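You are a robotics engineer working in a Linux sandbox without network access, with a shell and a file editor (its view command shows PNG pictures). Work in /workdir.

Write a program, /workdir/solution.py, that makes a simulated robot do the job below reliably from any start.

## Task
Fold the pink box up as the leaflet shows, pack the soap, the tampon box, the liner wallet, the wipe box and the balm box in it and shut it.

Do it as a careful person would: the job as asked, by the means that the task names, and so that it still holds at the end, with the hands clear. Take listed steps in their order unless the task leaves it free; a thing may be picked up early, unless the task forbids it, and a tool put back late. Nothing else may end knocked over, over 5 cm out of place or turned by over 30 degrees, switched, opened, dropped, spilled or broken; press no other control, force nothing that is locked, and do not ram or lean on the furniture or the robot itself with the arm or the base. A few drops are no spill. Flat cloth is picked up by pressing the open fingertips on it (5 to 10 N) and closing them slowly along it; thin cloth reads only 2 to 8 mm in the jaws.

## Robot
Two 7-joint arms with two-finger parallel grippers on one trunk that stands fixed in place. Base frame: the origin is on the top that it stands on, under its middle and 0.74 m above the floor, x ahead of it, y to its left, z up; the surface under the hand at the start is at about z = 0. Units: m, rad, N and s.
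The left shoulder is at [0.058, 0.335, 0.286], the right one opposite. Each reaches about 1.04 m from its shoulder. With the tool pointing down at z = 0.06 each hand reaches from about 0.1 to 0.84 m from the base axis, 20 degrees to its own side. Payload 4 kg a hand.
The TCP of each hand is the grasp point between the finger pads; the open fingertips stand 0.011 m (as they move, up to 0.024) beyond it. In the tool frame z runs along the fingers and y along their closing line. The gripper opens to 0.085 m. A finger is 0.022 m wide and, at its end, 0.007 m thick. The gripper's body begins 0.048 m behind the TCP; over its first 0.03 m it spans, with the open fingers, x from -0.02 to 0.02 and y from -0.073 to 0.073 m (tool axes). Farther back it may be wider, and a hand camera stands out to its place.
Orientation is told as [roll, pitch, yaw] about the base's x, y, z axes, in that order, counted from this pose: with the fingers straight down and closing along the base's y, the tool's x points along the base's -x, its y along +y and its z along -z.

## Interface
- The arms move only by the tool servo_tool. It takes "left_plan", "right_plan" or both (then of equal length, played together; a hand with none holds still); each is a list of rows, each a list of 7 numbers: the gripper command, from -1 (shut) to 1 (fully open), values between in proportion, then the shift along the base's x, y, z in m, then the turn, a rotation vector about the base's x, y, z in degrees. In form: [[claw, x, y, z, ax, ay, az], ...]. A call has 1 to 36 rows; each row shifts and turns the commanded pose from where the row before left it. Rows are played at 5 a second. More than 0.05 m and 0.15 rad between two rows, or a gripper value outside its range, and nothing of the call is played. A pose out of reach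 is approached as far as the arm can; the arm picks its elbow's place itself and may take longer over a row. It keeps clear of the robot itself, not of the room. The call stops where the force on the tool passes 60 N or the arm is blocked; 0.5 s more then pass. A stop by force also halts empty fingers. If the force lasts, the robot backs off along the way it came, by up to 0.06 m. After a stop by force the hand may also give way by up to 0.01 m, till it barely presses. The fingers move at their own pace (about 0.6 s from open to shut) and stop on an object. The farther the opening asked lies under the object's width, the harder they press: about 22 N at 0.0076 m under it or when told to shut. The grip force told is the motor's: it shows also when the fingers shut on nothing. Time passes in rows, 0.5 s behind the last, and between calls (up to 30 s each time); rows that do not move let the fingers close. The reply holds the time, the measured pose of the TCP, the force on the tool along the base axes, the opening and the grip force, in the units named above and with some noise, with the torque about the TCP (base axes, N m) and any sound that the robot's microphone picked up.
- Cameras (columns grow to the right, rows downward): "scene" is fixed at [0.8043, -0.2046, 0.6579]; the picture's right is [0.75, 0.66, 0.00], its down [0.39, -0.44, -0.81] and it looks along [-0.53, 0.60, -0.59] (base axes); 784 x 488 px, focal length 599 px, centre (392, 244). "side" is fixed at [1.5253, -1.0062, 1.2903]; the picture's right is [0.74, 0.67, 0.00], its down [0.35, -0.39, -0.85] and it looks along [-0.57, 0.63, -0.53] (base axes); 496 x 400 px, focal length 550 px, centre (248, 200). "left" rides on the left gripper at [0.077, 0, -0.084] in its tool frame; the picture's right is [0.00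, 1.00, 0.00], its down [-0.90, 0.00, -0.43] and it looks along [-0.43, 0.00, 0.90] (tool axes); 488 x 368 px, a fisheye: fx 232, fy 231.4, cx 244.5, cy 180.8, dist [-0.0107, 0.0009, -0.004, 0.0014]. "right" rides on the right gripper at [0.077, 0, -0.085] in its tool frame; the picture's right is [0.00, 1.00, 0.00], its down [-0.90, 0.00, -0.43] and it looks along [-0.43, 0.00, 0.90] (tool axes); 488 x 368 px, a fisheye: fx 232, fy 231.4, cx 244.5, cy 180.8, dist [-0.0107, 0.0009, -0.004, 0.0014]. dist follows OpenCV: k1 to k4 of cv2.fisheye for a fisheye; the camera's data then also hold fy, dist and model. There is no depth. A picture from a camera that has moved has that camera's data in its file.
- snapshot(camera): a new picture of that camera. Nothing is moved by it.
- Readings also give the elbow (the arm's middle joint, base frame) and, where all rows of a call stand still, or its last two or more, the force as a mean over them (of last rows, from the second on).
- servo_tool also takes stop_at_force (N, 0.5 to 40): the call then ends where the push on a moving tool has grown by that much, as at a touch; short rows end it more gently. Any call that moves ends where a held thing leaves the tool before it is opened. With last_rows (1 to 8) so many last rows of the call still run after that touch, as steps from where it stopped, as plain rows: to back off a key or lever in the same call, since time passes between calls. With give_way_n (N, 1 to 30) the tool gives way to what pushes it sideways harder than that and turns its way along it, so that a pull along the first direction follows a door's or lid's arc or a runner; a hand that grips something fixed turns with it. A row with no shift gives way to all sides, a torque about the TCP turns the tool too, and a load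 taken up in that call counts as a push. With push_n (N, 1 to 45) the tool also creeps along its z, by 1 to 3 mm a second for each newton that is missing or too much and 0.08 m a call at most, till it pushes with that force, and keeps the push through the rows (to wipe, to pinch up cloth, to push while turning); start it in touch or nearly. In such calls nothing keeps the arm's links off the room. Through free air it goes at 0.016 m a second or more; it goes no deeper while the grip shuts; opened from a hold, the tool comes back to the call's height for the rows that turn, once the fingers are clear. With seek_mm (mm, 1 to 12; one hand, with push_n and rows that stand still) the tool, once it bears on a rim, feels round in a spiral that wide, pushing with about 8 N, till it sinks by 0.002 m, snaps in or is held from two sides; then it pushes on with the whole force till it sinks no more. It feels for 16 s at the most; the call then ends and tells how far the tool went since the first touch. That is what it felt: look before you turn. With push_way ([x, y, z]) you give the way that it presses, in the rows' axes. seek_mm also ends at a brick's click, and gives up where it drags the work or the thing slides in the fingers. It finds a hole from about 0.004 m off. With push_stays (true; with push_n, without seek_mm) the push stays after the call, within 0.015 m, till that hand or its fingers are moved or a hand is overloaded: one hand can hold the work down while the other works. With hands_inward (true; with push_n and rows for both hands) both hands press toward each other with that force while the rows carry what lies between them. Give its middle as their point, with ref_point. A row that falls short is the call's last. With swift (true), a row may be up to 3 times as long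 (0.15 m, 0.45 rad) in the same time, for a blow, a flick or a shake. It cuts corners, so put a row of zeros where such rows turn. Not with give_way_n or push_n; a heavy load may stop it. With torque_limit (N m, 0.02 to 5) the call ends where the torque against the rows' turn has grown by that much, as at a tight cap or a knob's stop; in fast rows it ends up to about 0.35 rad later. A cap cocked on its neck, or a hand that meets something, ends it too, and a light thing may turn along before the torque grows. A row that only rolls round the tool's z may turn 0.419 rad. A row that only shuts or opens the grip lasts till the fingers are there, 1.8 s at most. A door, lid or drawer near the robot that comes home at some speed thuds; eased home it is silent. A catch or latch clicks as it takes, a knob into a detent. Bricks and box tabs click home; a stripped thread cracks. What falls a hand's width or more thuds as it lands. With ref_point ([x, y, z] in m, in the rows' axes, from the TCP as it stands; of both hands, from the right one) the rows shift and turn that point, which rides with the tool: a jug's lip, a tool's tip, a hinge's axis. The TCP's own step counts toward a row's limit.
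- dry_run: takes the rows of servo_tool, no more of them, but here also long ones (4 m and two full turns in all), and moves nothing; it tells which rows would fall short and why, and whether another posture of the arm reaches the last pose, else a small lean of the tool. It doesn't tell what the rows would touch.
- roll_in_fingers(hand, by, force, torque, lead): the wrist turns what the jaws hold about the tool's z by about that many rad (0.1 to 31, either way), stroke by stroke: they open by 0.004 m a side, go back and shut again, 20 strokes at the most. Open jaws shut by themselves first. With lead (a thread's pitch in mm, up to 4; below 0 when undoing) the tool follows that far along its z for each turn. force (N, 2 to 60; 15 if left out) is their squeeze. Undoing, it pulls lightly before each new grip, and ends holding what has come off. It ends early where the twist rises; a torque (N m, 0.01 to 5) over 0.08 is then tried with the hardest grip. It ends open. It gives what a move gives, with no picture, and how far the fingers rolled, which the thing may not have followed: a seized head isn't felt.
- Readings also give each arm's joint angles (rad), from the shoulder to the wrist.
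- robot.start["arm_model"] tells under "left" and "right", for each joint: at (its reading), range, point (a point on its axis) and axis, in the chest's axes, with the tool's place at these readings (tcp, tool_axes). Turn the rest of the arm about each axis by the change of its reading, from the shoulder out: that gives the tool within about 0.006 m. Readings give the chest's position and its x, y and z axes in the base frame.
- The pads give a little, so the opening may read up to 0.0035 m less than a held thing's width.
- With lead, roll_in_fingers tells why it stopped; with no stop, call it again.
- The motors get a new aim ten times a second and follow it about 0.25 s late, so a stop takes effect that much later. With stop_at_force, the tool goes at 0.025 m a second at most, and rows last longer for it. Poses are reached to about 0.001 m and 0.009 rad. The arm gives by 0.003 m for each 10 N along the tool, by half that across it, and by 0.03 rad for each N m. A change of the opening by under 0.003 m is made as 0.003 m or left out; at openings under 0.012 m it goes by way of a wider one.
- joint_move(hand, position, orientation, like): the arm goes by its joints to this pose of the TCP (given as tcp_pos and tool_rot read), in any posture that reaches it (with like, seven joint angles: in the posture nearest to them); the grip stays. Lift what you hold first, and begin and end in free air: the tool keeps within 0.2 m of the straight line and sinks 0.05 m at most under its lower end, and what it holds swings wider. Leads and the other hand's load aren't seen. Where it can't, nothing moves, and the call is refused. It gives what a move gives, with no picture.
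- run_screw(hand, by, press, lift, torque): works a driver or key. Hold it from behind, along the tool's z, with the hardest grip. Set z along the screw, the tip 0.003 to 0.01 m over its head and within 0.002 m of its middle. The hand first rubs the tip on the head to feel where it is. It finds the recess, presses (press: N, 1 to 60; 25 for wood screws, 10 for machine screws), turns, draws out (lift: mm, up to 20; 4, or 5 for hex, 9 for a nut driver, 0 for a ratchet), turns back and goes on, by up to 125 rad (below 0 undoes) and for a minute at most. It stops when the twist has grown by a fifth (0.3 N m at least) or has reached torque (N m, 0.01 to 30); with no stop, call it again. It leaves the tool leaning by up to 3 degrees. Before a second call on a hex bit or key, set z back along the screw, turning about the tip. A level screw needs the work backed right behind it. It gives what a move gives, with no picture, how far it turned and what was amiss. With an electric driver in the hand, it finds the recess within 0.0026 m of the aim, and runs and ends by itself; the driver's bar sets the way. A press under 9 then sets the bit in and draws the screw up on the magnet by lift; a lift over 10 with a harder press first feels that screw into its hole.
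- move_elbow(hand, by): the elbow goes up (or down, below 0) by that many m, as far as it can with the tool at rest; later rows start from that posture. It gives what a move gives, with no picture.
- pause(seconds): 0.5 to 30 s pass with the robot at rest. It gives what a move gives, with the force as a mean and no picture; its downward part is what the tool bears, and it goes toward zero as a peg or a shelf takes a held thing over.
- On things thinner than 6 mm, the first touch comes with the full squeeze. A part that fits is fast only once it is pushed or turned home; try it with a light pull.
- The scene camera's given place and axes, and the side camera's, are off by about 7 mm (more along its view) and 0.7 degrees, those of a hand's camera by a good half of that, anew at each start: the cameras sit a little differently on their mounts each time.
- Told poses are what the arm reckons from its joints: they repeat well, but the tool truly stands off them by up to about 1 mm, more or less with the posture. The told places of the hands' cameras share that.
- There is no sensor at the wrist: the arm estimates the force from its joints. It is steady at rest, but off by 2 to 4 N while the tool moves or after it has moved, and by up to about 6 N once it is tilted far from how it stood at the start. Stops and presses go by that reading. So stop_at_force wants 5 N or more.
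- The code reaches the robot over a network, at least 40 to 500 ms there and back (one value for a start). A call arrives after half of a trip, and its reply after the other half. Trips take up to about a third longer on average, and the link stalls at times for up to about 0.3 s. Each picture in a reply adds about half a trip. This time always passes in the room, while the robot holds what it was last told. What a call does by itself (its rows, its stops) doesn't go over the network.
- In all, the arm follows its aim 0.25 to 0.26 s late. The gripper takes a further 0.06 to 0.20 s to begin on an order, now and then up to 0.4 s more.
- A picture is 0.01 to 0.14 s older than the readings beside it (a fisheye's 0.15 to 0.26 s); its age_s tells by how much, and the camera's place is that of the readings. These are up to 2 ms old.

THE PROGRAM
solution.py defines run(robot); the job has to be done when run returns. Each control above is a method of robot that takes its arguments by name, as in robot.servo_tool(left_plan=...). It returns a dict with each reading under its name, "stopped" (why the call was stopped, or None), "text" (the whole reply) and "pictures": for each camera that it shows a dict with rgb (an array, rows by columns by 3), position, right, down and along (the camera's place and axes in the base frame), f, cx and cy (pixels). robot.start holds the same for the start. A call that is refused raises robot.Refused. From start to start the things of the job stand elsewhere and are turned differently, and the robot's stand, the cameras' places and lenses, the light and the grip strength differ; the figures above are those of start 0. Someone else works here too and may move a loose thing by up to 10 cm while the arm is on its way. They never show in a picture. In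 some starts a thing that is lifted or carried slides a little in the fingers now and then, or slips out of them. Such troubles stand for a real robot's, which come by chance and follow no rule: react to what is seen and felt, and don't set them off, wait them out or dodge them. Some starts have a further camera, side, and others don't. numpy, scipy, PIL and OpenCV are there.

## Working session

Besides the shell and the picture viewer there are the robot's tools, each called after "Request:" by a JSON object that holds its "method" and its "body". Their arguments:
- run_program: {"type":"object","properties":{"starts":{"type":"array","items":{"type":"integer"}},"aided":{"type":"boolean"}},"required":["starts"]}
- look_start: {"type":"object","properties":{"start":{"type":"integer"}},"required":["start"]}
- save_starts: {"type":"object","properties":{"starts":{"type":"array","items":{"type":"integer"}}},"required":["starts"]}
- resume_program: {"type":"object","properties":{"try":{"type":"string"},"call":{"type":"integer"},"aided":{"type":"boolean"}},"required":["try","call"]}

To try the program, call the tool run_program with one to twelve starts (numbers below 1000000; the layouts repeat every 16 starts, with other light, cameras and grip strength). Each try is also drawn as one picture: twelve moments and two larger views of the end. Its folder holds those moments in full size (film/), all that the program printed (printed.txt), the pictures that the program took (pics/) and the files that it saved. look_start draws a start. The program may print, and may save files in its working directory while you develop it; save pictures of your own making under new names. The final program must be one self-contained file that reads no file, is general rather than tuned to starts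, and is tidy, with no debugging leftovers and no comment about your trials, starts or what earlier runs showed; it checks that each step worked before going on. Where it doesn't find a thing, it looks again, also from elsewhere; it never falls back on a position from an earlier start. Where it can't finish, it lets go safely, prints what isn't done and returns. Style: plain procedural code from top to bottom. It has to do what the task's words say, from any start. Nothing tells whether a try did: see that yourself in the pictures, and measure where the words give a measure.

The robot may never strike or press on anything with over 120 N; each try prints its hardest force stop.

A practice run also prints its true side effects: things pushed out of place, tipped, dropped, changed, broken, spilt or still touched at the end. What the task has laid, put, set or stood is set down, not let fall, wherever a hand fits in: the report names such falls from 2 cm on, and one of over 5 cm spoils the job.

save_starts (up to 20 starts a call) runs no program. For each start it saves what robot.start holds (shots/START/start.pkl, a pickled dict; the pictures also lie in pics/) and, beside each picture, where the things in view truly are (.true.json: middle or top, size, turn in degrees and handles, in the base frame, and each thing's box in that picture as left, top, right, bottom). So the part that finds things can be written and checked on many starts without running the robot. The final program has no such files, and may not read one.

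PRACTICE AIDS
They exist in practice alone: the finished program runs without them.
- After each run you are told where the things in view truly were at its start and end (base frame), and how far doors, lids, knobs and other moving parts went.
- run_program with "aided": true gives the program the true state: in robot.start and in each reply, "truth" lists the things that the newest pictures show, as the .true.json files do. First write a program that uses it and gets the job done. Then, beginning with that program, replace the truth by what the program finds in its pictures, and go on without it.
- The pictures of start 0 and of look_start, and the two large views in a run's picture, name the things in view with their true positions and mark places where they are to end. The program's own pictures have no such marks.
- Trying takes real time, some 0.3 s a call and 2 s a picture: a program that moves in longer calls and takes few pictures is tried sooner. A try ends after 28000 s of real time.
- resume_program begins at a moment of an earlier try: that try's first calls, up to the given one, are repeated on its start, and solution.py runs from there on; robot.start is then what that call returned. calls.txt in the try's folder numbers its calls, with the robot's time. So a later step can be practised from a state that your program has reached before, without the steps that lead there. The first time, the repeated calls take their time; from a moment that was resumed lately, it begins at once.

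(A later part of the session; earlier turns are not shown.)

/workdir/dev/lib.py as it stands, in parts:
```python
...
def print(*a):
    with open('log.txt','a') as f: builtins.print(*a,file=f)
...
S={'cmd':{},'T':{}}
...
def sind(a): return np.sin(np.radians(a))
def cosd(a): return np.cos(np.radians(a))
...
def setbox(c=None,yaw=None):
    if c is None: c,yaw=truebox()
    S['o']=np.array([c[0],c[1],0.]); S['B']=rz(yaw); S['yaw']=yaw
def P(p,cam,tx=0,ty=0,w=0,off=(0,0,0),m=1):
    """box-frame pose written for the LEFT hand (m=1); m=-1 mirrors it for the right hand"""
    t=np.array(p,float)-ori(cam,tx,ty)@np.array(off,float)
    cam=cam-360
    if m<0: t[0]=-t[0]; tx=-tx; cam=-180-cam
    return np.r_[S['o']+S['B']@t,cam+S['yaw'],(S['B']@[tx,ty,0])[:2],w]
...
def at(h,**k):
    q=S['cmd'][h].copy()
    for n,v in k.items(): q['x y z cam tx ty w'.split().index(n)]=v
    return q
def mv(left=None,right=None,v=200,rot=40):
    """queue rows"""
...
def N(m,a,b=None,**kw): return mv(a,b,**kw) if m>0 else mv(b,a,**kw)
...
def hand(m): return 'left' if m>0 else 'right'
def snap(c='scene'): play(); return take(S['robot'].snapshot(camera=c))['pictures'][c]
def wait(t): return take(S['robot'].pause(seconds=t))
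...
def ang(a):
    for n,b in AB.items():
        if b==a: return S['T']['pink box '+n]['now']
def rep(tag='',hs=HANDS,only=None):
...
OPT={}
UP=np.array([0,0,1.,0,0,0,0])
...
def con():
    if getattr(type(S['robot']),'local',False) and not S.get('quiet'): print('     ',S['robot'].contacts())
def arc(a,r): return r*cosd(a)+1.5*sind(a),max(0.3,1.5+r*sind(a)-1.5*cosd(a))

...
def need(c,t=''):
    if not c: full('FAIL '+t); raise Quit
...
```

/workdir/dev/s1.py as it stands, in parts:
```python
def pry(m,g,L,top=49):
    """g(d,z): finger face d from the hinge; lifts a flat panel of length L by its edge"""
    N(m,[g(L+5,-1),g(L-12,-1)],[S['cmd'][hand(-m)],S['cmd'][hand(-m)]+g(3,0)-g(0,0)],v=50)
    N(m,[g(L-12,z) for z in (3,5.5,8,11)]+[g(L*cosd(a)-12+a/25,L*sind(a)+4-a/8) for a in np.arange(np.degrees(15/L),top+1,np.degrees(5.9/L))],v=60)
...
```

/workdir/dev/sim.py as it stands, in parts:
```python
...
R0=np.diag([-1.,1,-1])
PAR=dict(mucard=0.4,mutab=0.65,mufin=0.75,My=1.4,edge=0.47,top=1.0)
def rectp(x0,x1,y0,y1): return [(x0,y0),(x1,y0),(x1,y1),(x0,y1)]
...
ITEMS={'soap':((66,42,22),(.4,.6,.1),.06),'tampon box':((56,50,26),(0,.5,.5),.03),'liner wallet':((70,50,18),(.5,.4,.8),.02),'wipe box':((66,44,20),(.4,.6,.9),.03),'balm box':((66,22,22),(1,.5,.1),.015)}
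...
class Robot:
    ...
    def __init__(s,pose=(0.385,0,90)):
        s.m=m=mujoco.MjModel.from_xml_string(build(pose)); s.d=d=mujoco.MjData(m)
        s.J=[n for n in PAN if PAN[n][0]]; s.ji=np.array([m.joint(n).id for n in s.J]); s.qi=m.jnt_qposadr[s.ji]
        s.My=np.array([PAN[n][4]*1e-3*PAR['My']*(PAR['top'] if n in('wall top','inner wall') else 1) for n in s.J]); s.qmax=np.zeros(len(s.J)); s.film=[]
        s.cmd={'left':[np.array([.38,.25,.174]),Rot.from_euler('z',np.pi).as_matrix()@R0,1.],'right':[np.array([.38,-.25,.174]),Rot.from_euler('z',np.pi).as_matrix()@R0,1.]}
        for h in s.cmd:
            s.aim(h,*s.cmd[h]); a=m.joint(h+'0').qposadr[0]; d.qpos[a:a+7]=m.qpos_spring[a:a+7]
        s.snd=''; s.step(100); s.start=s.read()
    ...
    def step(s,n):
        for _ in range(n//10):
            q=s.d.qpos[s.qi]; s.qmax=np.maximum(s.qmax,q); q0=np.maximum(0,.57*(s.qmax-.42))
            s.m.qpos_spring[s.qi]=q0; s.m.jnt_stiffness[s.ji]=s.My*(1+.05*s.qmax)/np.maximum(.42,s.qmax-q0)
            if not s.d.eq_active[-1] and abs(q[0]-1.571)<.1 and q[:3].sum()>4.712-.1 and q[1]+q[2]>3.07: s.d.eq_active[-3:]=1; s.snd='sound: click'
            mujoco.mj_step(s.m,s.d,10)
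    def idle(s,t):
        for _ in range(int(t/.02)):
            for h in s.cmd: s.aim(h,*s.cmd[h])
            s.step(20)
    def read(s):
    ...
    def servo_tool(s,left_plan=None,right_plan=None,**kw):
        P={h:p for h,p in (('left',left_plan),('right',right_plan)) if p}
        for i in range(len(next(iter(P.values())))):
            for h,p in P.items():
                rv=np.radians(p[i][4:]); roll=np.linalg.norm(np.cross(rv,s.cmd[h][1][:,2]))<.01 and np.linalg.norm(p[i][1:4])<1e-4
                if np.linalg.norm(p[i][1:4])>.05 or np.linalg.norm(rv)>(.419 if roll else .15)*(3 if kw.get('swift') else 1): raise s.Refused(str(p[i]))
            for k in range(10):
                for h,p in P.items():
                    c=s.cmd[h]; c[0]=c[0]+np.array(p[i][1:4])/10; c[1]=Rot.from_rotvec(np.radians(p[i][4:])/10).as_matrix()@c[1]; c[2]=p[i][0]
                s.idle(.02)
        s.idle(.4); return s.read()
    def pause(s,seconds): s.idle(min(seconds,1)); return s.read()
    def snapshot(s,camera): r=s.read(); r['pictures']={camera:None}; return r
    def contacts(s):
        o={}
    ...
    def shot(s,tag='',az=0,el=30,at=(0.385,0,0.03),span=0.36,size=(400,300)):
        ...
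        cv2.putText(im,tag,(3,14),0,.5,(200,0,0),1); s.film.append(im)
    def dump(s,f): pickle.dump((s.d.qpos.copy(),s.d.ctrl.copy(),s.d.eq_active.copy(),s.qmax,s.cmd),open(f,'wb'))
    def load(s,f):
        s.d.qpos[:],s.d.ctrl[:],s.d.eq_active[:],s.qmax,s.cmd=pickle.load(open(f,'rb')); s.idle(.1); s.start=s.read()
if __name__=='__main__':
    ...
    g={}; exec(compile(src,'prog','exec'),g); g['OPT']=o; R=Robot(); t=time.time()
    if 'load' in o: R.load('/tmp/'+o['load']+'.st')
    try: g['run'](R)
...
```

View /workdir/runs/021_start4/film.png

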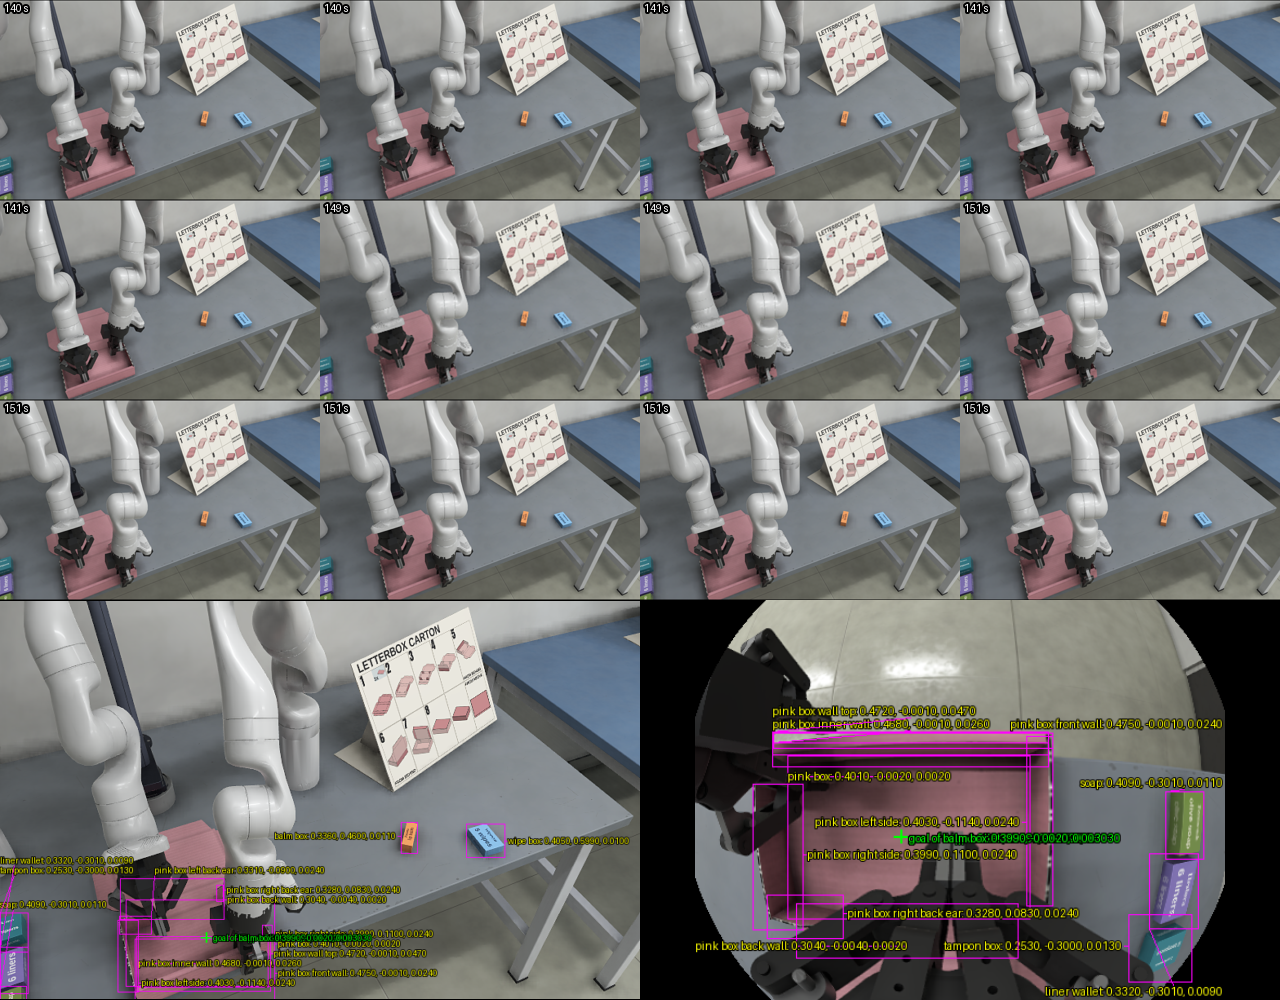

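```bash
cd /workdir
cat runs/021_start4/calls.txt | tail -14; ls runs/021_start4/pics; python3 -c "
import pickle;d=pickle.load(open('shots/4/start.pkl','rb'));print(d.keys());print(d['text'][:1500])"
```

```text
56 140.0 s servo_tool
57 140.8 s servo_tool
58 140.9 s snapshot
59 142.9 s servo_tool
60 144.3 s servo_tool
61 145.5 s servo_tool
62 146.7 s servo_tool
63 148.8 s servo_tool
64 148.9 s snapshot
65 150.5 s servo_tool
66 150.6 s snapshot
67 150.8 s snapshot
68 150.9 s snapshot
69 151.0 s snapshot
085_scene.json
085_scene.png
092_right.json
092_right.png
094_side.json
094_side.png
095_left.json
095_left.png
096_right.json
096_right.png
097_scene.json
097_scene.png
dict_keys(['stopped', 'text', 'time_s', 'left_tcp_pos', 'left_tool_rot', 'left_ft_force', 'left_moment', 'left_grip_width', 'left_grip_force', 'left_joint angles', 'left_elbow', 'right_tcp_pos', 'right_tool_rot', 'right_ft_force', 'right_moment', 'right_grip_width', 'right_grip_force', 'right_joint angles', 'right_elbow', 'chest position', 'chest axes', 'pictures', 'arm_model'])
time_s: 0.0
left_tcp_pos: [0.4836, 0.5506, 0.2864]
left_tool_rot: [0.0, 0.0, 0.0]
left_ft_force: [0.0, 0.0, 0.0]
left_moment: [0.0, 0.0, 0.0]
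left_grip_width: 0.0853
left_grip_force: 0.0
left_joint angles: [-0.082, 0.459, 0.635, 1.403, -0.272, 1.367, -2.417]
left_elbow: [0.2491, 0.3519, 0.6608]
right_tcp_pos: [0.3764, 0.0005, 0.3057]
right_tool_rot: [0.0, 0.0, 0.0]
right_ft_force: [0.0, 0.0, 0.0]
right_moment: [0.0, 0.0, 0.0]
right_grip_width: 0.0853
right_grip_force: 0.1
right_joint angles: [0.773, 0.365, -0.047, 1.41, 0.017, 1.367, 2.321]
right_elbow: [0.1709, -0.229, 0.679]
chest position: [0.0, 0.0, 0.2856]
chest axes: [[1.0, -0.0002, 0.0], [0.0002, 1.0, 0.0], [0.0, 0.0, 1.0]]
```

```bash
cd /workdir && python3 - <<'EOF'
s=open('dev/sim.py').read()
s=s.replace("mucard=0.4","mucard=0.55,rev=0")
s=s.replace("""q=s.d.qpos[s.qi]; s.qmax=np.maximum(s.qmax,q); q0=np.maximum(0,.57*(s.qmax-.42))
            s.m.qpos_spring[s.qi]=q0;""","""q=s.d.qpos[s.qi]; s.qmax=np.maximum(s.qmax,q)
            if PAR['rev']: s.qmax=np.minimum(s.qmax,q+.87)
            q0=np.maximum(0,.57*(s.qmax-.42)); s.cr+=np.maximum(0,.22*(q-q0)-s.cr)*.01/6
            s.m.qpos_spring[s.qi]=q0+s.cr;""")
s=s.replace("s.film=[]\n","s.film=[]; s.cr=s.qmax*0\n")
s=s.replace("s.qmax,s.cmd),open","s.qmax,s.cr,s.cmd),open").replace("s.qmax,s.cmd=pickle","s.qmax,s.cr,s.cmd=pickle")
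s=s.replace("def pause(s,seconds): s.idle(min(seconds,1));","def pause(s,seconds): s.cr+=np.maximum(0,.22*(s.d.qpos[s.qi]-np.maximum(0,.57*(s.qmax-.42)))-s.cr)*(1-np.exp(-seconds/6)); s.idle(.2);")
s=s.replace("""                s.idle(.02)
        s.idle(.4)""","""                s.idle(.02)
            for h in P:
                dd=np.linalg.norm(s.cmd[h][0]-.31*s.cmd[h][1][:,2]-[.058,.335 if h=='left' else -.335,.286])
                if not .255<dd<.72: print('   REACH',h,round(dd,3),np.round(s.cmd[h][0],3))
        s.idle(.4)""")
s=s.replace("    if 'load' in o:","""    if 'tray' in o:
        for i,n in enumerate(R.J):
            if 'side' in n or 'ear' in n or n in('front wall','wall top','inner wall'): R.d.qpos[R.qi[i]]=1.5708; R.qmax[i]=3.15 if 'side' in n or 'ear' in n else 1.6
        R.d.eq_active[-3:]=1; R.idle(.2); R.start=R.read()
    if 'load' in o: R.load('/tmp/'+o['load']+'.st')
    if 'packed' in o:
        b=R.d.body('floor')
        for n,p in zip(ITEMS,[(-4,-25),(-72,-15),(63,22),(-12,33),(67,-35)]):
            a=R.m.jnt_qposadr[R.m.body(n).jntadr[0]]; R.d.qpos[a:a+3]=b.xpos+b.xmat.reshape(3,3)@[p[0]/1e3,p[1]/1e3,.002+ITEMS[n][0][2]/2e3]; R.d.qpos[a+3:a+7]=b.xquat
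        R.idle(.4); R.start=R.read()
    if 0:""")
open('dev/sim.py','w').write(s)
EOF
cat > dev/s2.py <<'EOF'
def seat():
    q=lambda m,z:P((60,-71,z),360,12,m=m)
    mv(*[[q(m,70),q(m,52)] for m in (1,-1)]); mv(*[[q(m,40)] for m in (1,-1)],v=40); rep('seat')
    mv(*[[q(m,70)] for m in (1,-1)])
def back(m):
    H=[hand(m)]; hq=P((20,-35,0),360,12,-12,m=-m)
    g=lambda y,z,o=11:P((20,y+o,z),270,10,m=m)
    N(m,[g(150,80),g(300,80),g(300,10)],[hq+70*UP,hq+70*UP,hq+10*UP],v=240); N(m,None,hq-6*UP,v=40)
    N(m,[g(300,0),g(286,0)],v=50); rep('edge')
    N(m,[g(286,z) for z in (4,8,14,22,32)],v=60)
    N(m,[g(74+r*cosd(a),r*sind(a)-k) for a,r,k in ((14,213,0),(22,213,0),(32,213,0),(42,214,1))],v=150); rep('42',H); shot('42'); need(ang('BW')>20)
    N(m,[g(74+r*cosd(a),r*sind(a)-k) for a,r,k in ((54,215,5),(66,216,12),(78,216,18),(90,216,20),(102,216,20),(112,216,20))],v=220); rep('up',H); shot('up')
    N(m,[g(74,196),g(120,194),g(170,185),g(215,185),g(215,225)],v=240); rep('rest',H); shot('rest')
    N(m,[g(100,200,0),g(100,135,0)]+[g(74+128*cosd(a),128*sind(a)+2,0) for a in (60,45,30,15,3)],v=200); N(m,g(202,-6,0),v=40); rep('flat'); shot('flat')
def wing(m,hold):
    H=[hand(m)]; L=36.4; n='RW' if m>0 else 'LW'
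    g=lambda d,z:P((107.1+d,200,z+1.2),360,0,-12,off=(-11,0,0),m=m); f=lambda a,r:g(*arc(a,r))
    N(m,[at(H[0],z=75),g(L+5,75),g(L+5,8)],v=240)
    pry(m,g,L); rep('pried',H); shot('pried'); need(ang(n)>30)
    N(m,[g(L+4,30),g(L+4,2)],v=150)
    N(m,[g(L-7,2)]+[g((L-5)*cosd(a),L*sind(a)-11) for a in range(25,86,10)]+[f(a,25) for a in (100,115,130,145,160)]+[g(-25,4)],v=70); rep('fold',H); shot('fold'); con()
    if hold: wait(hold)
    N(m,[f(130,28),f(95,30),g(8,32),g(8,75)],v=150); rep('rel',())
def lidhold(m,y=200):
    hq=P((50,y,0),360,8,-12,m=m)
    N(m,[at(hand(m),z=75),hq+75*UP,hq+10*UP],v=240); N(m,hq-6*UP,v=40)
def flap(m,top):
    H=[hand(m)]; L=37
    g=lambda d,z:P((10,257+d,z+1.2),270,10,off=(11,0,0),m=m); f=lambda a,r:g(*arc(a,r))
    N(m,[at(H[0],z=75),g(L+5,75),g(L+5,8)],v=240)
    pry(m,g,L); rep('pried',H); shot('pried'); con(); need(ang('FL')>30)
    N(m,[g(L+4,30),g(L+4,2)],v=150)
    N(m,[g(L-7,2)]+[g((L-5)*cosd(a),L*sind(a)-11) for a in range(25,86,10)]+[f(top,26)],v=70); rep('fold',H); shot('fold'); con()
    N(m,[g(30,30),g(30,75)],v=150); rep('rel',())
EOF
cat > /tmp/t3.py <<'EOF'
def main():
    snap(); setbox(); S['view']=dict(az=60,el=20,at=(.27,0,.08),span=.55)
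    seat(); back(-1); wing(1,2); lidhold(1); wing(-1,2); flap(-1,105)
    mv(at('left',z=200),at('right',z=200)); rep('end'); shot('end')
EOF
python3 dev/sim.py dev/s1.py dev/s2.py /tmp/t3.py tray=1 rev=1 save=lid
```

```text
[2|4s] seat L(61 -70 49.7)e(0.7 0.9 9.7)f(1 2 23)w0 R(-61 -70 49.7)e(-0.7 0.9 9.7)f(-1 2 23)w0 LS=89 RS=89 LFE=90 RFE=90 LBE=41 RBE=41 FW=88 WT=87 IW=77
[3|9s] edge L(21 -34 8.6)e(0.3 2.0 14.9)f(0 4 36)w0 R(-20 304 0.4)e(-0.2 6.5 0.4)f(0 12 1)w0 WT=88 IW=79
[4|12s] 42 R(-20 245 141.8)e(-0.1 0.7 -0.4)f(0 1 -1)w0 box(0 -4 3 y-0.0 t1) WT=82 BW=-2 LID=4
[8|12s] FAIL  box(0 -4 3 y-0.0 t1) LS=89 RS=89 LFE=89 RFE=89 LBE=40 RBE=40 FW=87 WT=82 IW=79 BW=-2 LID=4 LW=0 RW=0 FL=1
real 2s
```

View /tmp/film.png

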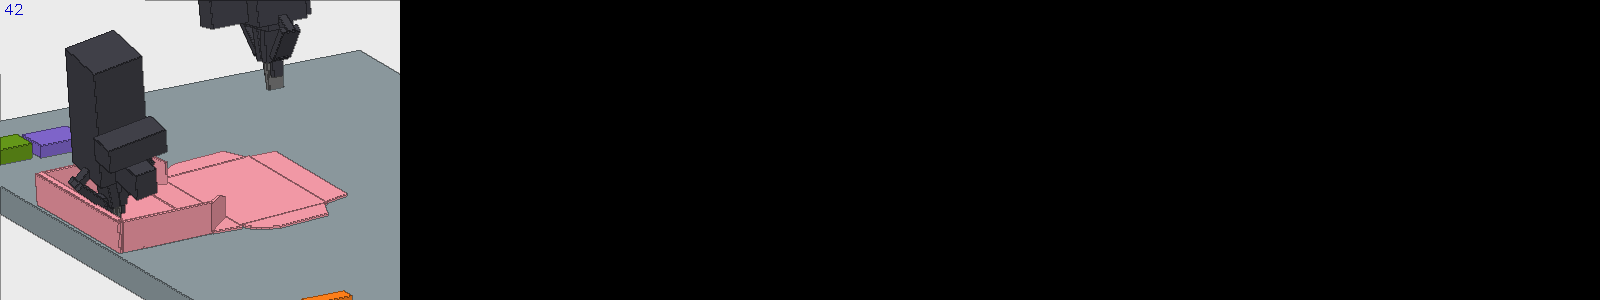

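```bash
cd /workdir && sed -i 's/s.qmax=np.minimum(s.qmax,q+.87)/s.qmax=np.minimum(s.qmax,(q+.3)\/.57+.42)/' dev/sim.py && python3 - <<'EOF'
s=open('dev/s2.py').read()
s=s.replace("P((20,-35,0),360,12,-12,m=-m)","P((20,-5,0),360,12,m=-m)")
s=s.replace("""    N(m,[g(300,0),g(286,0)],v=50); rep('edge')
    N(m,[g(286,z) for z in (4,8,14,22,32)],v=60)
    N(m,[g(74+r*cosd(a),r*sind(a)-k) for a,r,k in ((14,213,0),(22,213,0),(32,213,0),(42,214,1))],v=150);""","""    N(m,[g(300,0),g(283,0)],v=50); rep('edge'); con()
    N(m,[g(283,z) for z in (4,8,14,22,32)],v=60); rep('32',H); con()
    N(m,[g(74+r*cosd(a),r*sind(a)-k) for a,r,k in ((14,210,0),(22,210,0),(32,210,0),(42,211,1))],v=150);""")
open('dev/s2.py','w').write(s)
EOF
python3 dev/sim.py dev/s1.py dev/s2.py /tmp/t3.py tray=1 rev=1 save=lid
```

```text
[2|4s] seat L(61 -70 49.7)e(0.7 1.0 9.7)f(1 2 23)w0 R(-61 -70 49.7)e(-0.7 1.0 9.7)f(-1 2 23)w0 LS=90 RS=90 LFE=90 RFE=90 LBE=90 RBE=90 FW=88 WT=87 IW=77
[3|9s] edge L(20 -6 4.6)e(0.2 -0.5 10.6)f(0 -1 25)w0 R(-20 304 0.5)e(-0.3 9.6 0.5)f(-1 17 1)w0 WT=78
      {'inner wall/left front ear': 2.4, 'inner wall/right front ear': 2.4, 'rightaf/lid flap': 8.2, 'rightbf/lid flap': 8.2}
[4|10s] 32 R(-20 301 32.1)e(-0.5 6.4 0.1)f(-1 12 0)w0 box(0 -2 1 y0.2 t0) BW=4 LID=6
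      {'inner wall/left front ear': 2.4, 'inner wall/right front ear': 2.4, 'rightaf/lid flap': 6.2, 'rightbf/lid flap': 4.7}
[5|12s] 42 R(-20 246 141.6)e(-0.3 4.5 1.5)f(-1 8 4)w0 box(0 -2 1 y0.2 t0) IW=78 BW=18 LID=27 FL=6
[9|12s] FAIL  box(0 -2 1 y0.2 t0) LS=90 RS=90 LFE=90 RFE=90 LBE=90 RBE=90 FW=87 WT=78 IW=78 BW=18 LID=27 LW=0 RW=0 FL=6
real 2s
```

View /tmp/film.png

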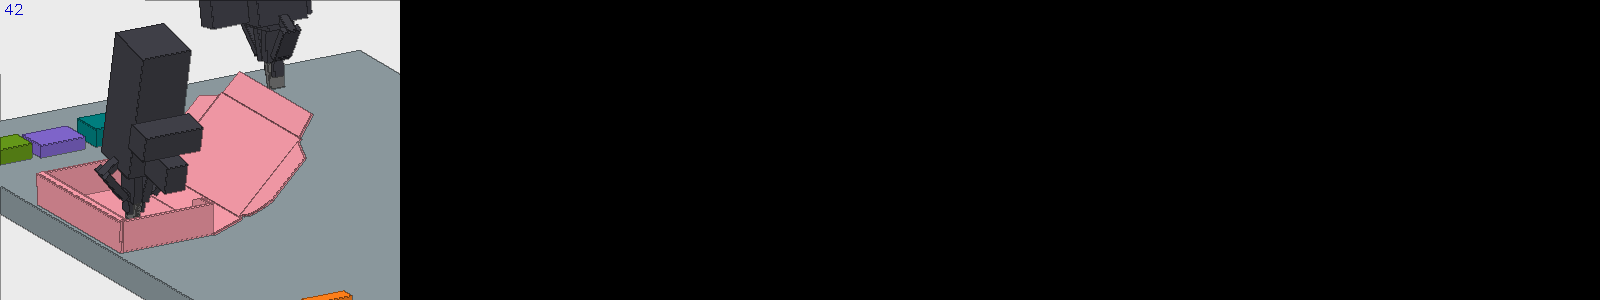

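```bash
cd /workdir && sed -i 's/((14,210,0),(22,210,0),(32,210,0),(42,211,1))/((14,210,0),(22,211,0),(32,212,0),(42,214,1))/; s/need(ang(.BW.)>20)/need(ang("BW")>10)/' dev/s2.py && python3 dev/sim.py dev/s1.py dev/s2.py /tmp/t3.py tray=1 rev=1 save=lid | grep -v "{'inner"
```

```text
[2|4s] seat L(61 -70 49.7)e(0.7 1.0 9.7)f(1 2 23)w0 R(-61 -70 49.7)e(-0.7 1.0 9.7)f(-1 2 23)w0 LS=90 RS=90 LFE=90 RFE=90 LBE=90 RBE=90 FW=88 WT=87 IW=77
[3|9s] edge L(20 -6 4.6)e(0.2 -0.5 10.6)f(0 -1 25)w0 R(-20 304 0.5)e(-0.3 9.6 0.5)f(-1 17 1)w0 WT=78
[4|10s] 32 R(-20 301 32.1)e(-0.5 6.4 0.1)f(-1 12 0)w0 box(0 -2 1 y0.2 t0) BW=4 LID=6
[5|12s] 42 R(-20 247 142.6)e(-0.3 3.1 0.4)f(-1 6 1)w0 box(0 -2 1 y0.2 t0) IW=78 BW=21 LID=23 FL=4
[6|14s] up R(-20 5 180.6)e(-0.1 1.2 0.3)f(0 2 1)w0 box(0 -2 1 y0.2 t0) BW=0 LID=1 FL=0
[7|16s] rest R(-20 225 224.5)e(-0.0 -0.6 -0.5)f(0 -1 -1)w0 box(0 -2 1 y0.2 t0)
[8|19s] flat L(20 -5 4.6)e(0.1 -0.4 10.6)f(0 -1 25)w0 R(-21 201 2.8)e(-0.7 -0.9 8.8)f(-1 -2 21)w0 box(0 -2 1 y0.2 t0) LID=-0
[9|24s] pried L(143 200 26.2)e(8.1 -0.2 1.8)f(15 0 4)w0 box(-1 -2 2 y0.2 t0) RW=42
[10|27s] fold L(94 200 9.5)e(0.7 -0.2 4.3)f(1 0 10)w0 box(-1 -2 2 y0.3 t0) RW=164
[12|29s] rel box(-1 -2 2 y0.3 t0) RW=95
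[13|36s] pried R(-144 200 27.0)e(-9.0 0.3 2.7)f(-16 0 6)w0 LW=43 RW=91
[14|40s] fold R(-98 200 6.9)e(-5.2 0.1 1.6)f(-9 0 4)w0 box(43 -10 2 y-3.3 t0) LW=16
[16|41s] rel box(44 -10 2 y-3.2 t0) LW=20 RW=90
[17|47s] pried R(-10 286 24.2)e(-0.2 0.5 -0.3)f(0 1 -1)w0 box(47 -12 2 y-2.3 t0)
[21|47s] FAIL  box(47 -12 2 y-2.3 t0) LS=90 RS=90 LFE=90 RFE=90 LBE=89 RBE=89 FW=87 WT=79 IW=79 BW=-1 LID=0 LW=20 RW=90 FL=1
real 13s
```

View /tmp/film.png

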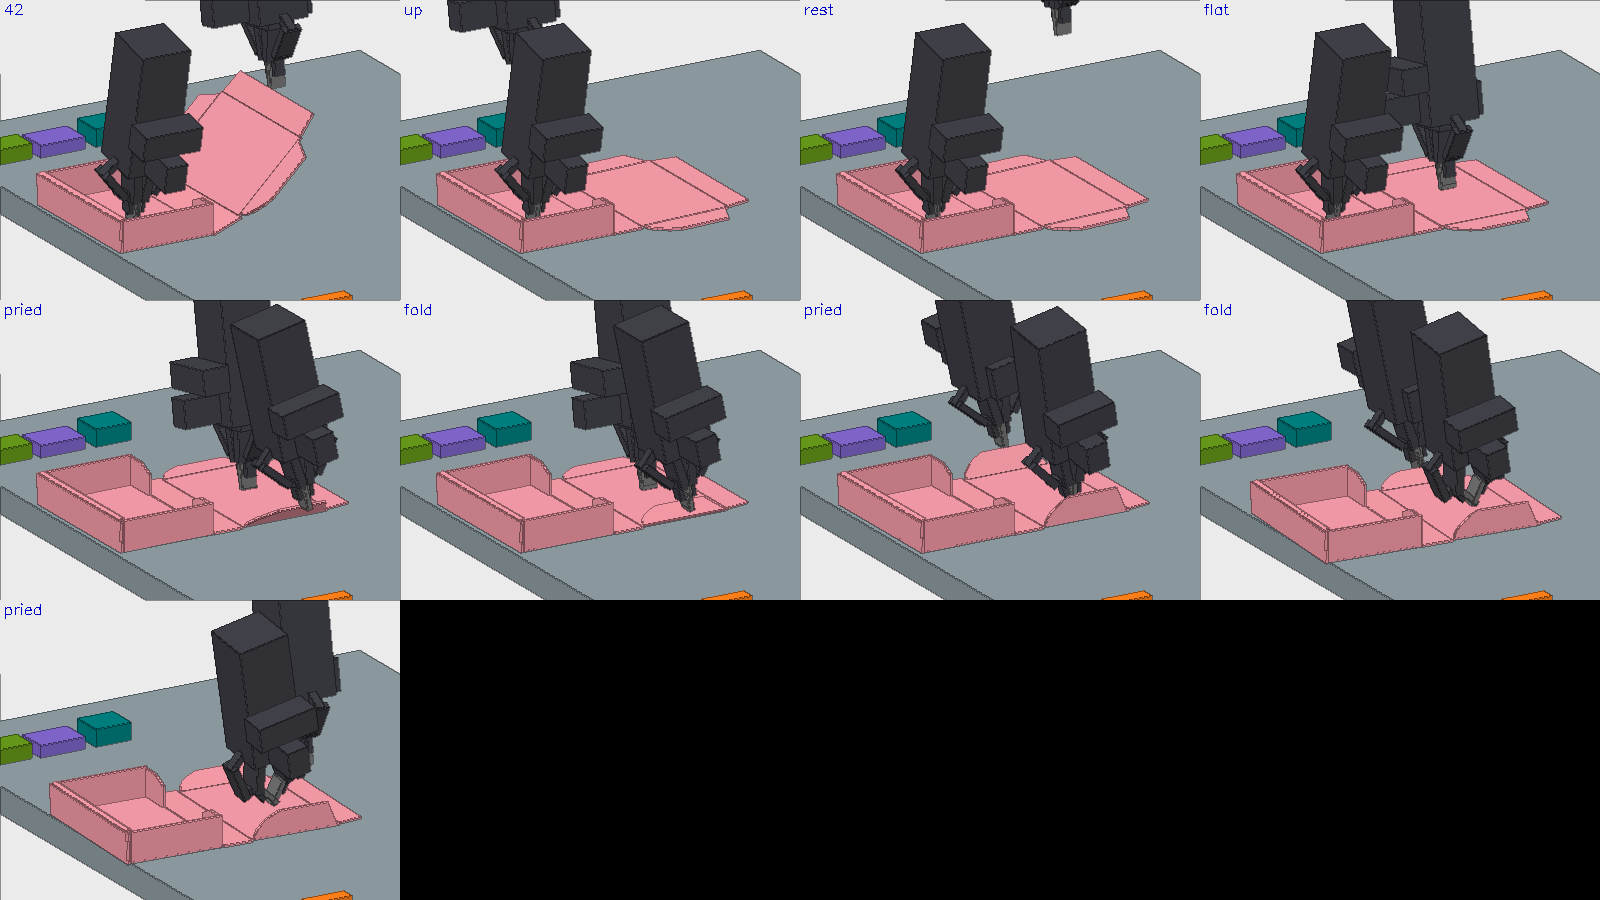

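```bash
cd /workdir && python3 - <<'EOF'
s=open('dev/s2.py').read()
s=s.replace("((54,215,5),(66,216,12),(78,216,18),(90,216,20),(102,216,20),(112,216,20))],v=220)","((52,214,1),(62,214,1),(72,214,1),(78,216,18),(90,216,24),(102,216,24),(112,216,24))],v=220)")
s=s.replace("g=lambda y,z,o=11:P((20,y+o,z),270,10,m=m)","g=lambda y,z,o=11:P((30,y+o+float(OPT.get('dy',0)),z),270,m=m)")
s=s.replace("hq=P((20,-5,0),360,12,m=-m)","hq=P((10,-5,0),360,20,m=-m)")
s=s.replace("hq=P((50,y,0),360,8,-12,m=m)","hq=P((35,y,0),360,6,m=m)")
open('dev/s2.py','w').write(s)
EOF
cat > /tmp/t4.py <<'EOF'
def main():
    snap(); setbox(); back(-1)
EOF
for d in -3 3; do python3 dev/sim.py dev/s1.py dev/s2.py /tmp/t4.py tray=1 rev=1 dy=$d| grep -v "{'inner"; done
python3 dev/sim.py dev/s1.py dev/s2.py /tmp/t3.py tray=1 rev=1 save=lid | sed "s/'inner wall[^,]*,//g"
```

```text
[2|6s] edge L(10 -6 6.1)e(0.3 -0.6 12.1)f(0 -1 29)w0 R(-31 303 0.8)e(-0.6 12.1 0.8)f(-1 22 2)w0 box(0 -1 1 y0.1 t0) LS=90 RS=90 LFE=90 RFE=90 LBE=90 RBE=90 FW=87 WT=78 IW=78
[3|7s] 32 R(-31 300 32.4)e(-0.8 8.3 0.4)f(-1 15 1)w0 box(0 -2 1 y0.3 t0) BW=3 LID=7 FL=1
[4|9s] 42 R(-30 245 143.0)e(-0.5 3.6 0.8)f(-1 6 2)w0 box(0 -3 1 y0.3 t0) BW=20 LID=24 FL=6
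[5|11s] up R(-30 2 176.6)e(-0.2 1.2 0.3)f(0 2 1)w0 box(0 -3 1 y0.3 t0) BW=0 LID=1 FL=0
[6|13s] rest R(-30 222 224.5)e(-0.1 -0.6 -0.5)f(0 -1 -1)w0 box(0 -3 1 y0.3 t0)
[7|16s] flat L(10 -6 6.1)e(0.1 -0.6 12.1)f(0 -1 29)w0 R(-30 198 2.5)e(-0.0 -0.9 8.5)f(0 -2 20)w0 box(0 -3 1 y0.3 t0) WT=79
real 4s
[2|6s] edge L(10 -5 6.1)e(0.2 0.1 12.1)f(0 0 29)w0 R(-30 304 0.4)e(-0.2 7.3 0.4)f(0 13 1)w0 LS=90 RS=90 LFE=90 RFE=90 LBE=90 RBE=90 FW=87 WT=78 IW=78
[3|7s] 32 R(-30 302 31.9)e(-0.3 4.5 -0.1)f(0 8 0)w0 BW=4 LID=5
[4|9s] 42 R(-30 248 141.8)e(-0.2 0.7 -0.4)f(0 1 -1)w0 box(0 -1 1 y0.1 t0) BW=0 LID=-0
[8|9s] FAIL  box(0 -1 1 y0.1 t0) LS=90 RS=90 LFE=90 RFE=90 LBE=90 RBE=90 FW=87 WT=78 IW=78 BW=0 LID=0 LW=0 RW=0 FL=0
real 2s
[2|4s] seat L(61 -70 49.7)e(0.7 1.0 9.7)f(1 2 23)w0 R(-61 -70 49.7)e(-0.7 1.0 9.7)f(-1 2 23)w0 LS=90 RS=90 LFE=90 RFE=90 LBE=90 RBE=90 FW=88 WT=87 IW=77
[3|9s] edge L(10 -5 6.1)e(0.2 -0.4 12.1)f(0 -1 29)w0 R(-30 304 0.5)e(-0.2 9.7 0.5)f(0 18 1)w0 WT=78
      {  'rightaf/lid flap': 8.3, 'rightbf/lid flap': 8.3}
[4|11s] 32 R(-30 301 32.2)e(-0.4 6.6 0.2)f(-1 12 0)w0 box(0 -2 1 y0.1 t0) IW=78 BW=3 LID=6
      {  'rightaf/lid flap': 5.3, 'rightbf/lid flap': 5.8}
[5|12s] 42 R(-30 247 142.5)e(-0.2 3.0 0.4)f(0 5 1)w0 box(0 -2 1 y0.2 t0) BW=22 LID=23 FL=4
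[6|14s] up R(-30 5 176.6)e(-0.1 1.2 0.3)f(0 2 1)w0 box(0 -2 1 y0.2 t0) BW=0 LID=0 FL=0
[7|16s] rest R(-30 225 224.5)e(-0.0 -0.6 -0.5)f(0 -1 -1)w0 box(0 -2 1 y0.2 t0)
[8|20s] flat L(10 -5 6.1)e(0.1 -0.3 12.1)f(0 -1 29)w0 R(-30 201 2.5)e(-0.0 -0.8 8.5)f(0 -2 20)w0 box(0 -2 1 y0.2 t0)
[9|24s] pried L(143 200 26.1)e(8.1 -0.2 1.8)f(15 0 4)w0 box(-1 -2 2 y0.2 t0) RW=41
[10|28s] fold L(94 200 9.5)e(0.7 -0.2 4.3)f(1 0 10)w0 box(-1 -2 2 y0.2 t0) RW=164
      {  'lid/rightaf': 16.3, 'lid/rightbf': 3.8, 'leftaf/right lid wing': 7.4, 'leftbf/right lid wing': 1.7}
[12|29s] rel box(-1 -2 2 y0.2 t0) RW=95
[13|36s] pried R(-144 200 27.5)e(-9.4 0.2 3.1)f(-17 0 8)w0 box(0 -1 2 y0.3 t0) LW=44 RW=92
[14|40s] fold R(-94 200 9.1)e(-0.7 0.1 3.8)f(-1 0 9)w0 LW=166
      {  'lid/leftaf': 11.3, 'lid/leftbf': 11.2, 'rightaf/left lid wing': 3.7, 'rightbf/left lid wing': 4.6}
[16|41s] rel LW=97 RW=90
[17|47s] pried R(-10 286 24.2)e(-0.4 0.6 -0.3)f(-1 1 -1)w0 box(2 -3 2 y0.8 t0) LW=94
      {  'lid/leftaf': 15.2, 'lid/leftbf': 7.3}
[21|47s] FAIL  box(2 -3 2 y0.8 t0) LS=90 RS=90 LFE=90 RFE=90 LBE=89 RBE=89 FW=87 WT=79 IW=79 BW=0 LID=0 LW=94 RW=90 FL=1
real 13s
```

View /tmp/film.png

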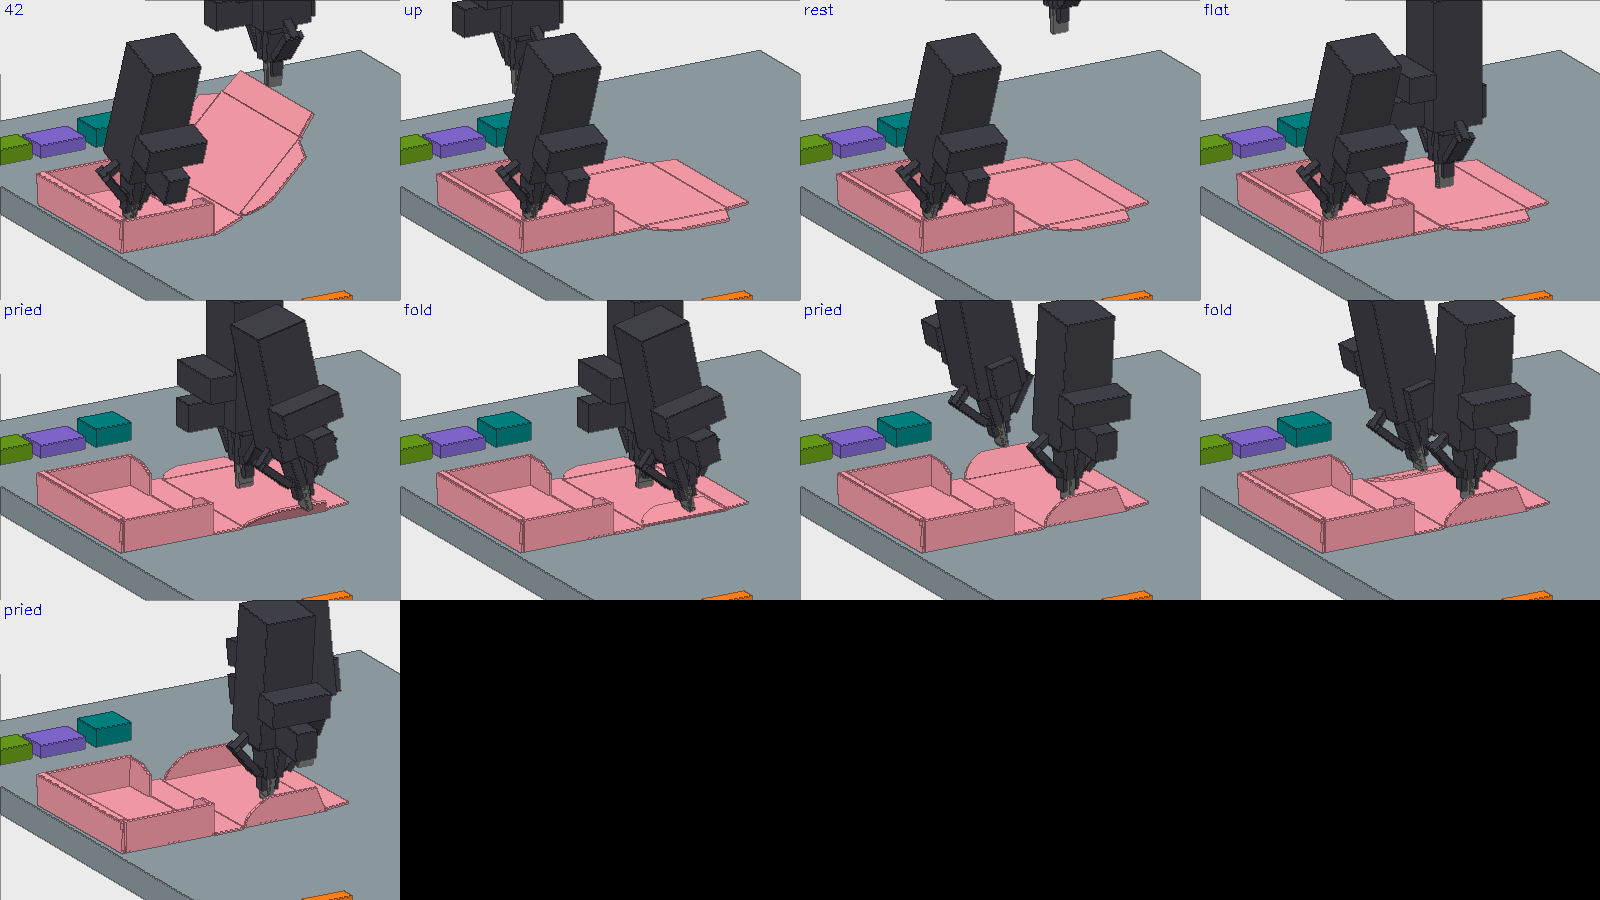

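```bash
cd /workdir && cat > dev/s2.py <<'EOF'
def seat():
    q=lambda m,z:P((60,-71,z),360,12,m=m)
    mv(*[[q(m,70),q(m,52)] for m in (1,-1)]); mv(*[[q(m,40)] for m in (1,-1)],v=40); rep('seat')
    mv(*[[q(m,70)] for m in (1,-1)])
def flap(m,top=0):
    H=[hand(m)]; L=37; hq=P((20,185,0),270,0,-25,m=-m)
    g=lambda d,z:P((20,257+d,z),270,off=(11,0,0),m=m); f=lambda a,r:g(*arc(a,r))
    N(m,[at(H[0],z=75),g(L+5,75),g(L+5,8)],[at(hand(-m),z=75),hq+75*UP,hq+12*UP],v=240); N(m,None,hq-5*UP,v=40)
    if not top:
        pry(m,g,L,58); rep('pried'); shot('pried'); con(); need(ang('FL')>30)
        N(m,[g(L+6,30),g(L+6,2)],v=150)
    else:
        N(m,[g(L-4,2)]+[g((L-5)*cosd(a),L*sind(a)-11) for a in range(25,86,10)]+[f(top,26)],v=70); rep('fold',H); shot('fold'); con()
        N(m,[g(32,30),g(32,75)],v=150)
    rep('rel',())
def back(m):
    H=[hand(m)]; hq=P((10,-5,0),360,20,m=-m)
    g=lambda y,z:P((20,y+11+float(OPT.get('dy',0)),z),270,m=m); k=lambda y,z:P((30,y,z),360,6,m=m)
    N(m,None,[at(hand(-m),z=75),hq+75*UP,hq+12*UP],v=240); N(m,None,hq-4*UP,v=40)
    N(m,[g(284,2),g(283,12)],v=60); rep('edge',H); con()
    N(m,[g(74+r*cosd(a),r*sind(a)-13) for a,r in ((13,210),(22,209),(33,208),(44,207),(54,206))],v=170); rep('42',H); shot('42'); need(ang('BW')>10)
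    N(m,[g(105,157),g(60,155),g(20,147)],v=220); rep('up',H); shot('up')
    N(m,[g(215,160),k(215,225)],v=240); rep('rest',H); shot('rest')
    N(m,[k(100,200),k(100,135)]+[k(74+128*cosd(a),128*sind(a)+2) for a in (60,45,30,15,3)],v=200); N(m,k(202,-7),v=40); rep('flat'); shot('flat')
def wing(m,hold):
    H=[hand(m)]; L=36.4; n='RW' if m>0 else 'LW'
    g=lambda d,z:P((107.1+d,200,z+1.2),360,0,-12,off=(-11,0,0),m=m); f=lambda a,r:g(*arc(a,r))
    N(m,[at(H[0],z=75),g(L+5,75),g(L+5,8)],v=240)
    pry(m,g,L); rep('pried',H); shot('pried'); need(ang(n)>30)
    N(m,[g(L+4,30),g(L+4,2)],v=150)
    N(m,[g(L-7,2)]+[g((L-5)*cosd(a),L*sind(a)-11) for a in range(25,86,10)]+[f(a,25) for a in (100,115,130,145,160)]+[g(-25,1)],v=70); rep('fold',H); shot('fold'); con()
    if hold: wait(hold)
    N(m,[f(130,28),f(95,30),g(8,32),g(8,75)],v=150); rep('rel',())
def lidhold(m,y=200):
    hq=P((30,y,0),360,6,m=m)
    N(m,[at(hand(m),z=75),hq+75*UP,hq+10*UP],[at(hand(-m),z=75),P((150,200,75),360,0,-12,m=-m)],v=240); N(m,hq-7*UP,v=40)
EOF
cat > /tmp/t3.py <<'EOF'
def main():
    snap(); setbox(); S['view']=dict(az=70,el=20,at=(.27,0,.08),span=.55)
    seat(); flap(-1); back(-1); wing(1,2); lidhold(1); wing(-1,2); flap(-1,105)
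    mv(at('left',z=200),at('right',z=200)); rep('end'); shot('end')
EOF
python3 dev/sim.py dev/s1.py dev/s2.py /tmp/t3.py tray=1 rev=1 save=lid | sed "s/'inner wall[^,]*,//g"
```

```text
[2|4s] seat L(61 -70 49.7)e(0.7 1.0 9.7)f(1 2 23)w0 R(-61 -70 49.7)e(-0.7 1.0 9.7)f(-1 2 23)w0 LS=90 RS=90 LFE=90 RFE=90 LBE=90 RBE=90 FW=88 WT=87 IW=77
[3|11s] pried L(20 185 6.9)e(0.2 -2.8 12.0)f(0 -5 29)w0 R(-20 283 26.6)e(-0.3 1.9 0.4)f(0 3 1)w0 box(1 -1 2 y0.2 t0) WT=78 IW=78 FL=10
      {  'lid/leftaf': 14.4, 'lid/leftbf': 14.3}
[7|11s] FAIL  box(1 -1 2 y0.2 t0) LS=90 RS=90 LFE=90 RFE=90 LBE=90 RBE=90 FW=87 WT=78 IW=78 BW=0 LID=0 LW=0 RW=0 FL=10
real 3s
```

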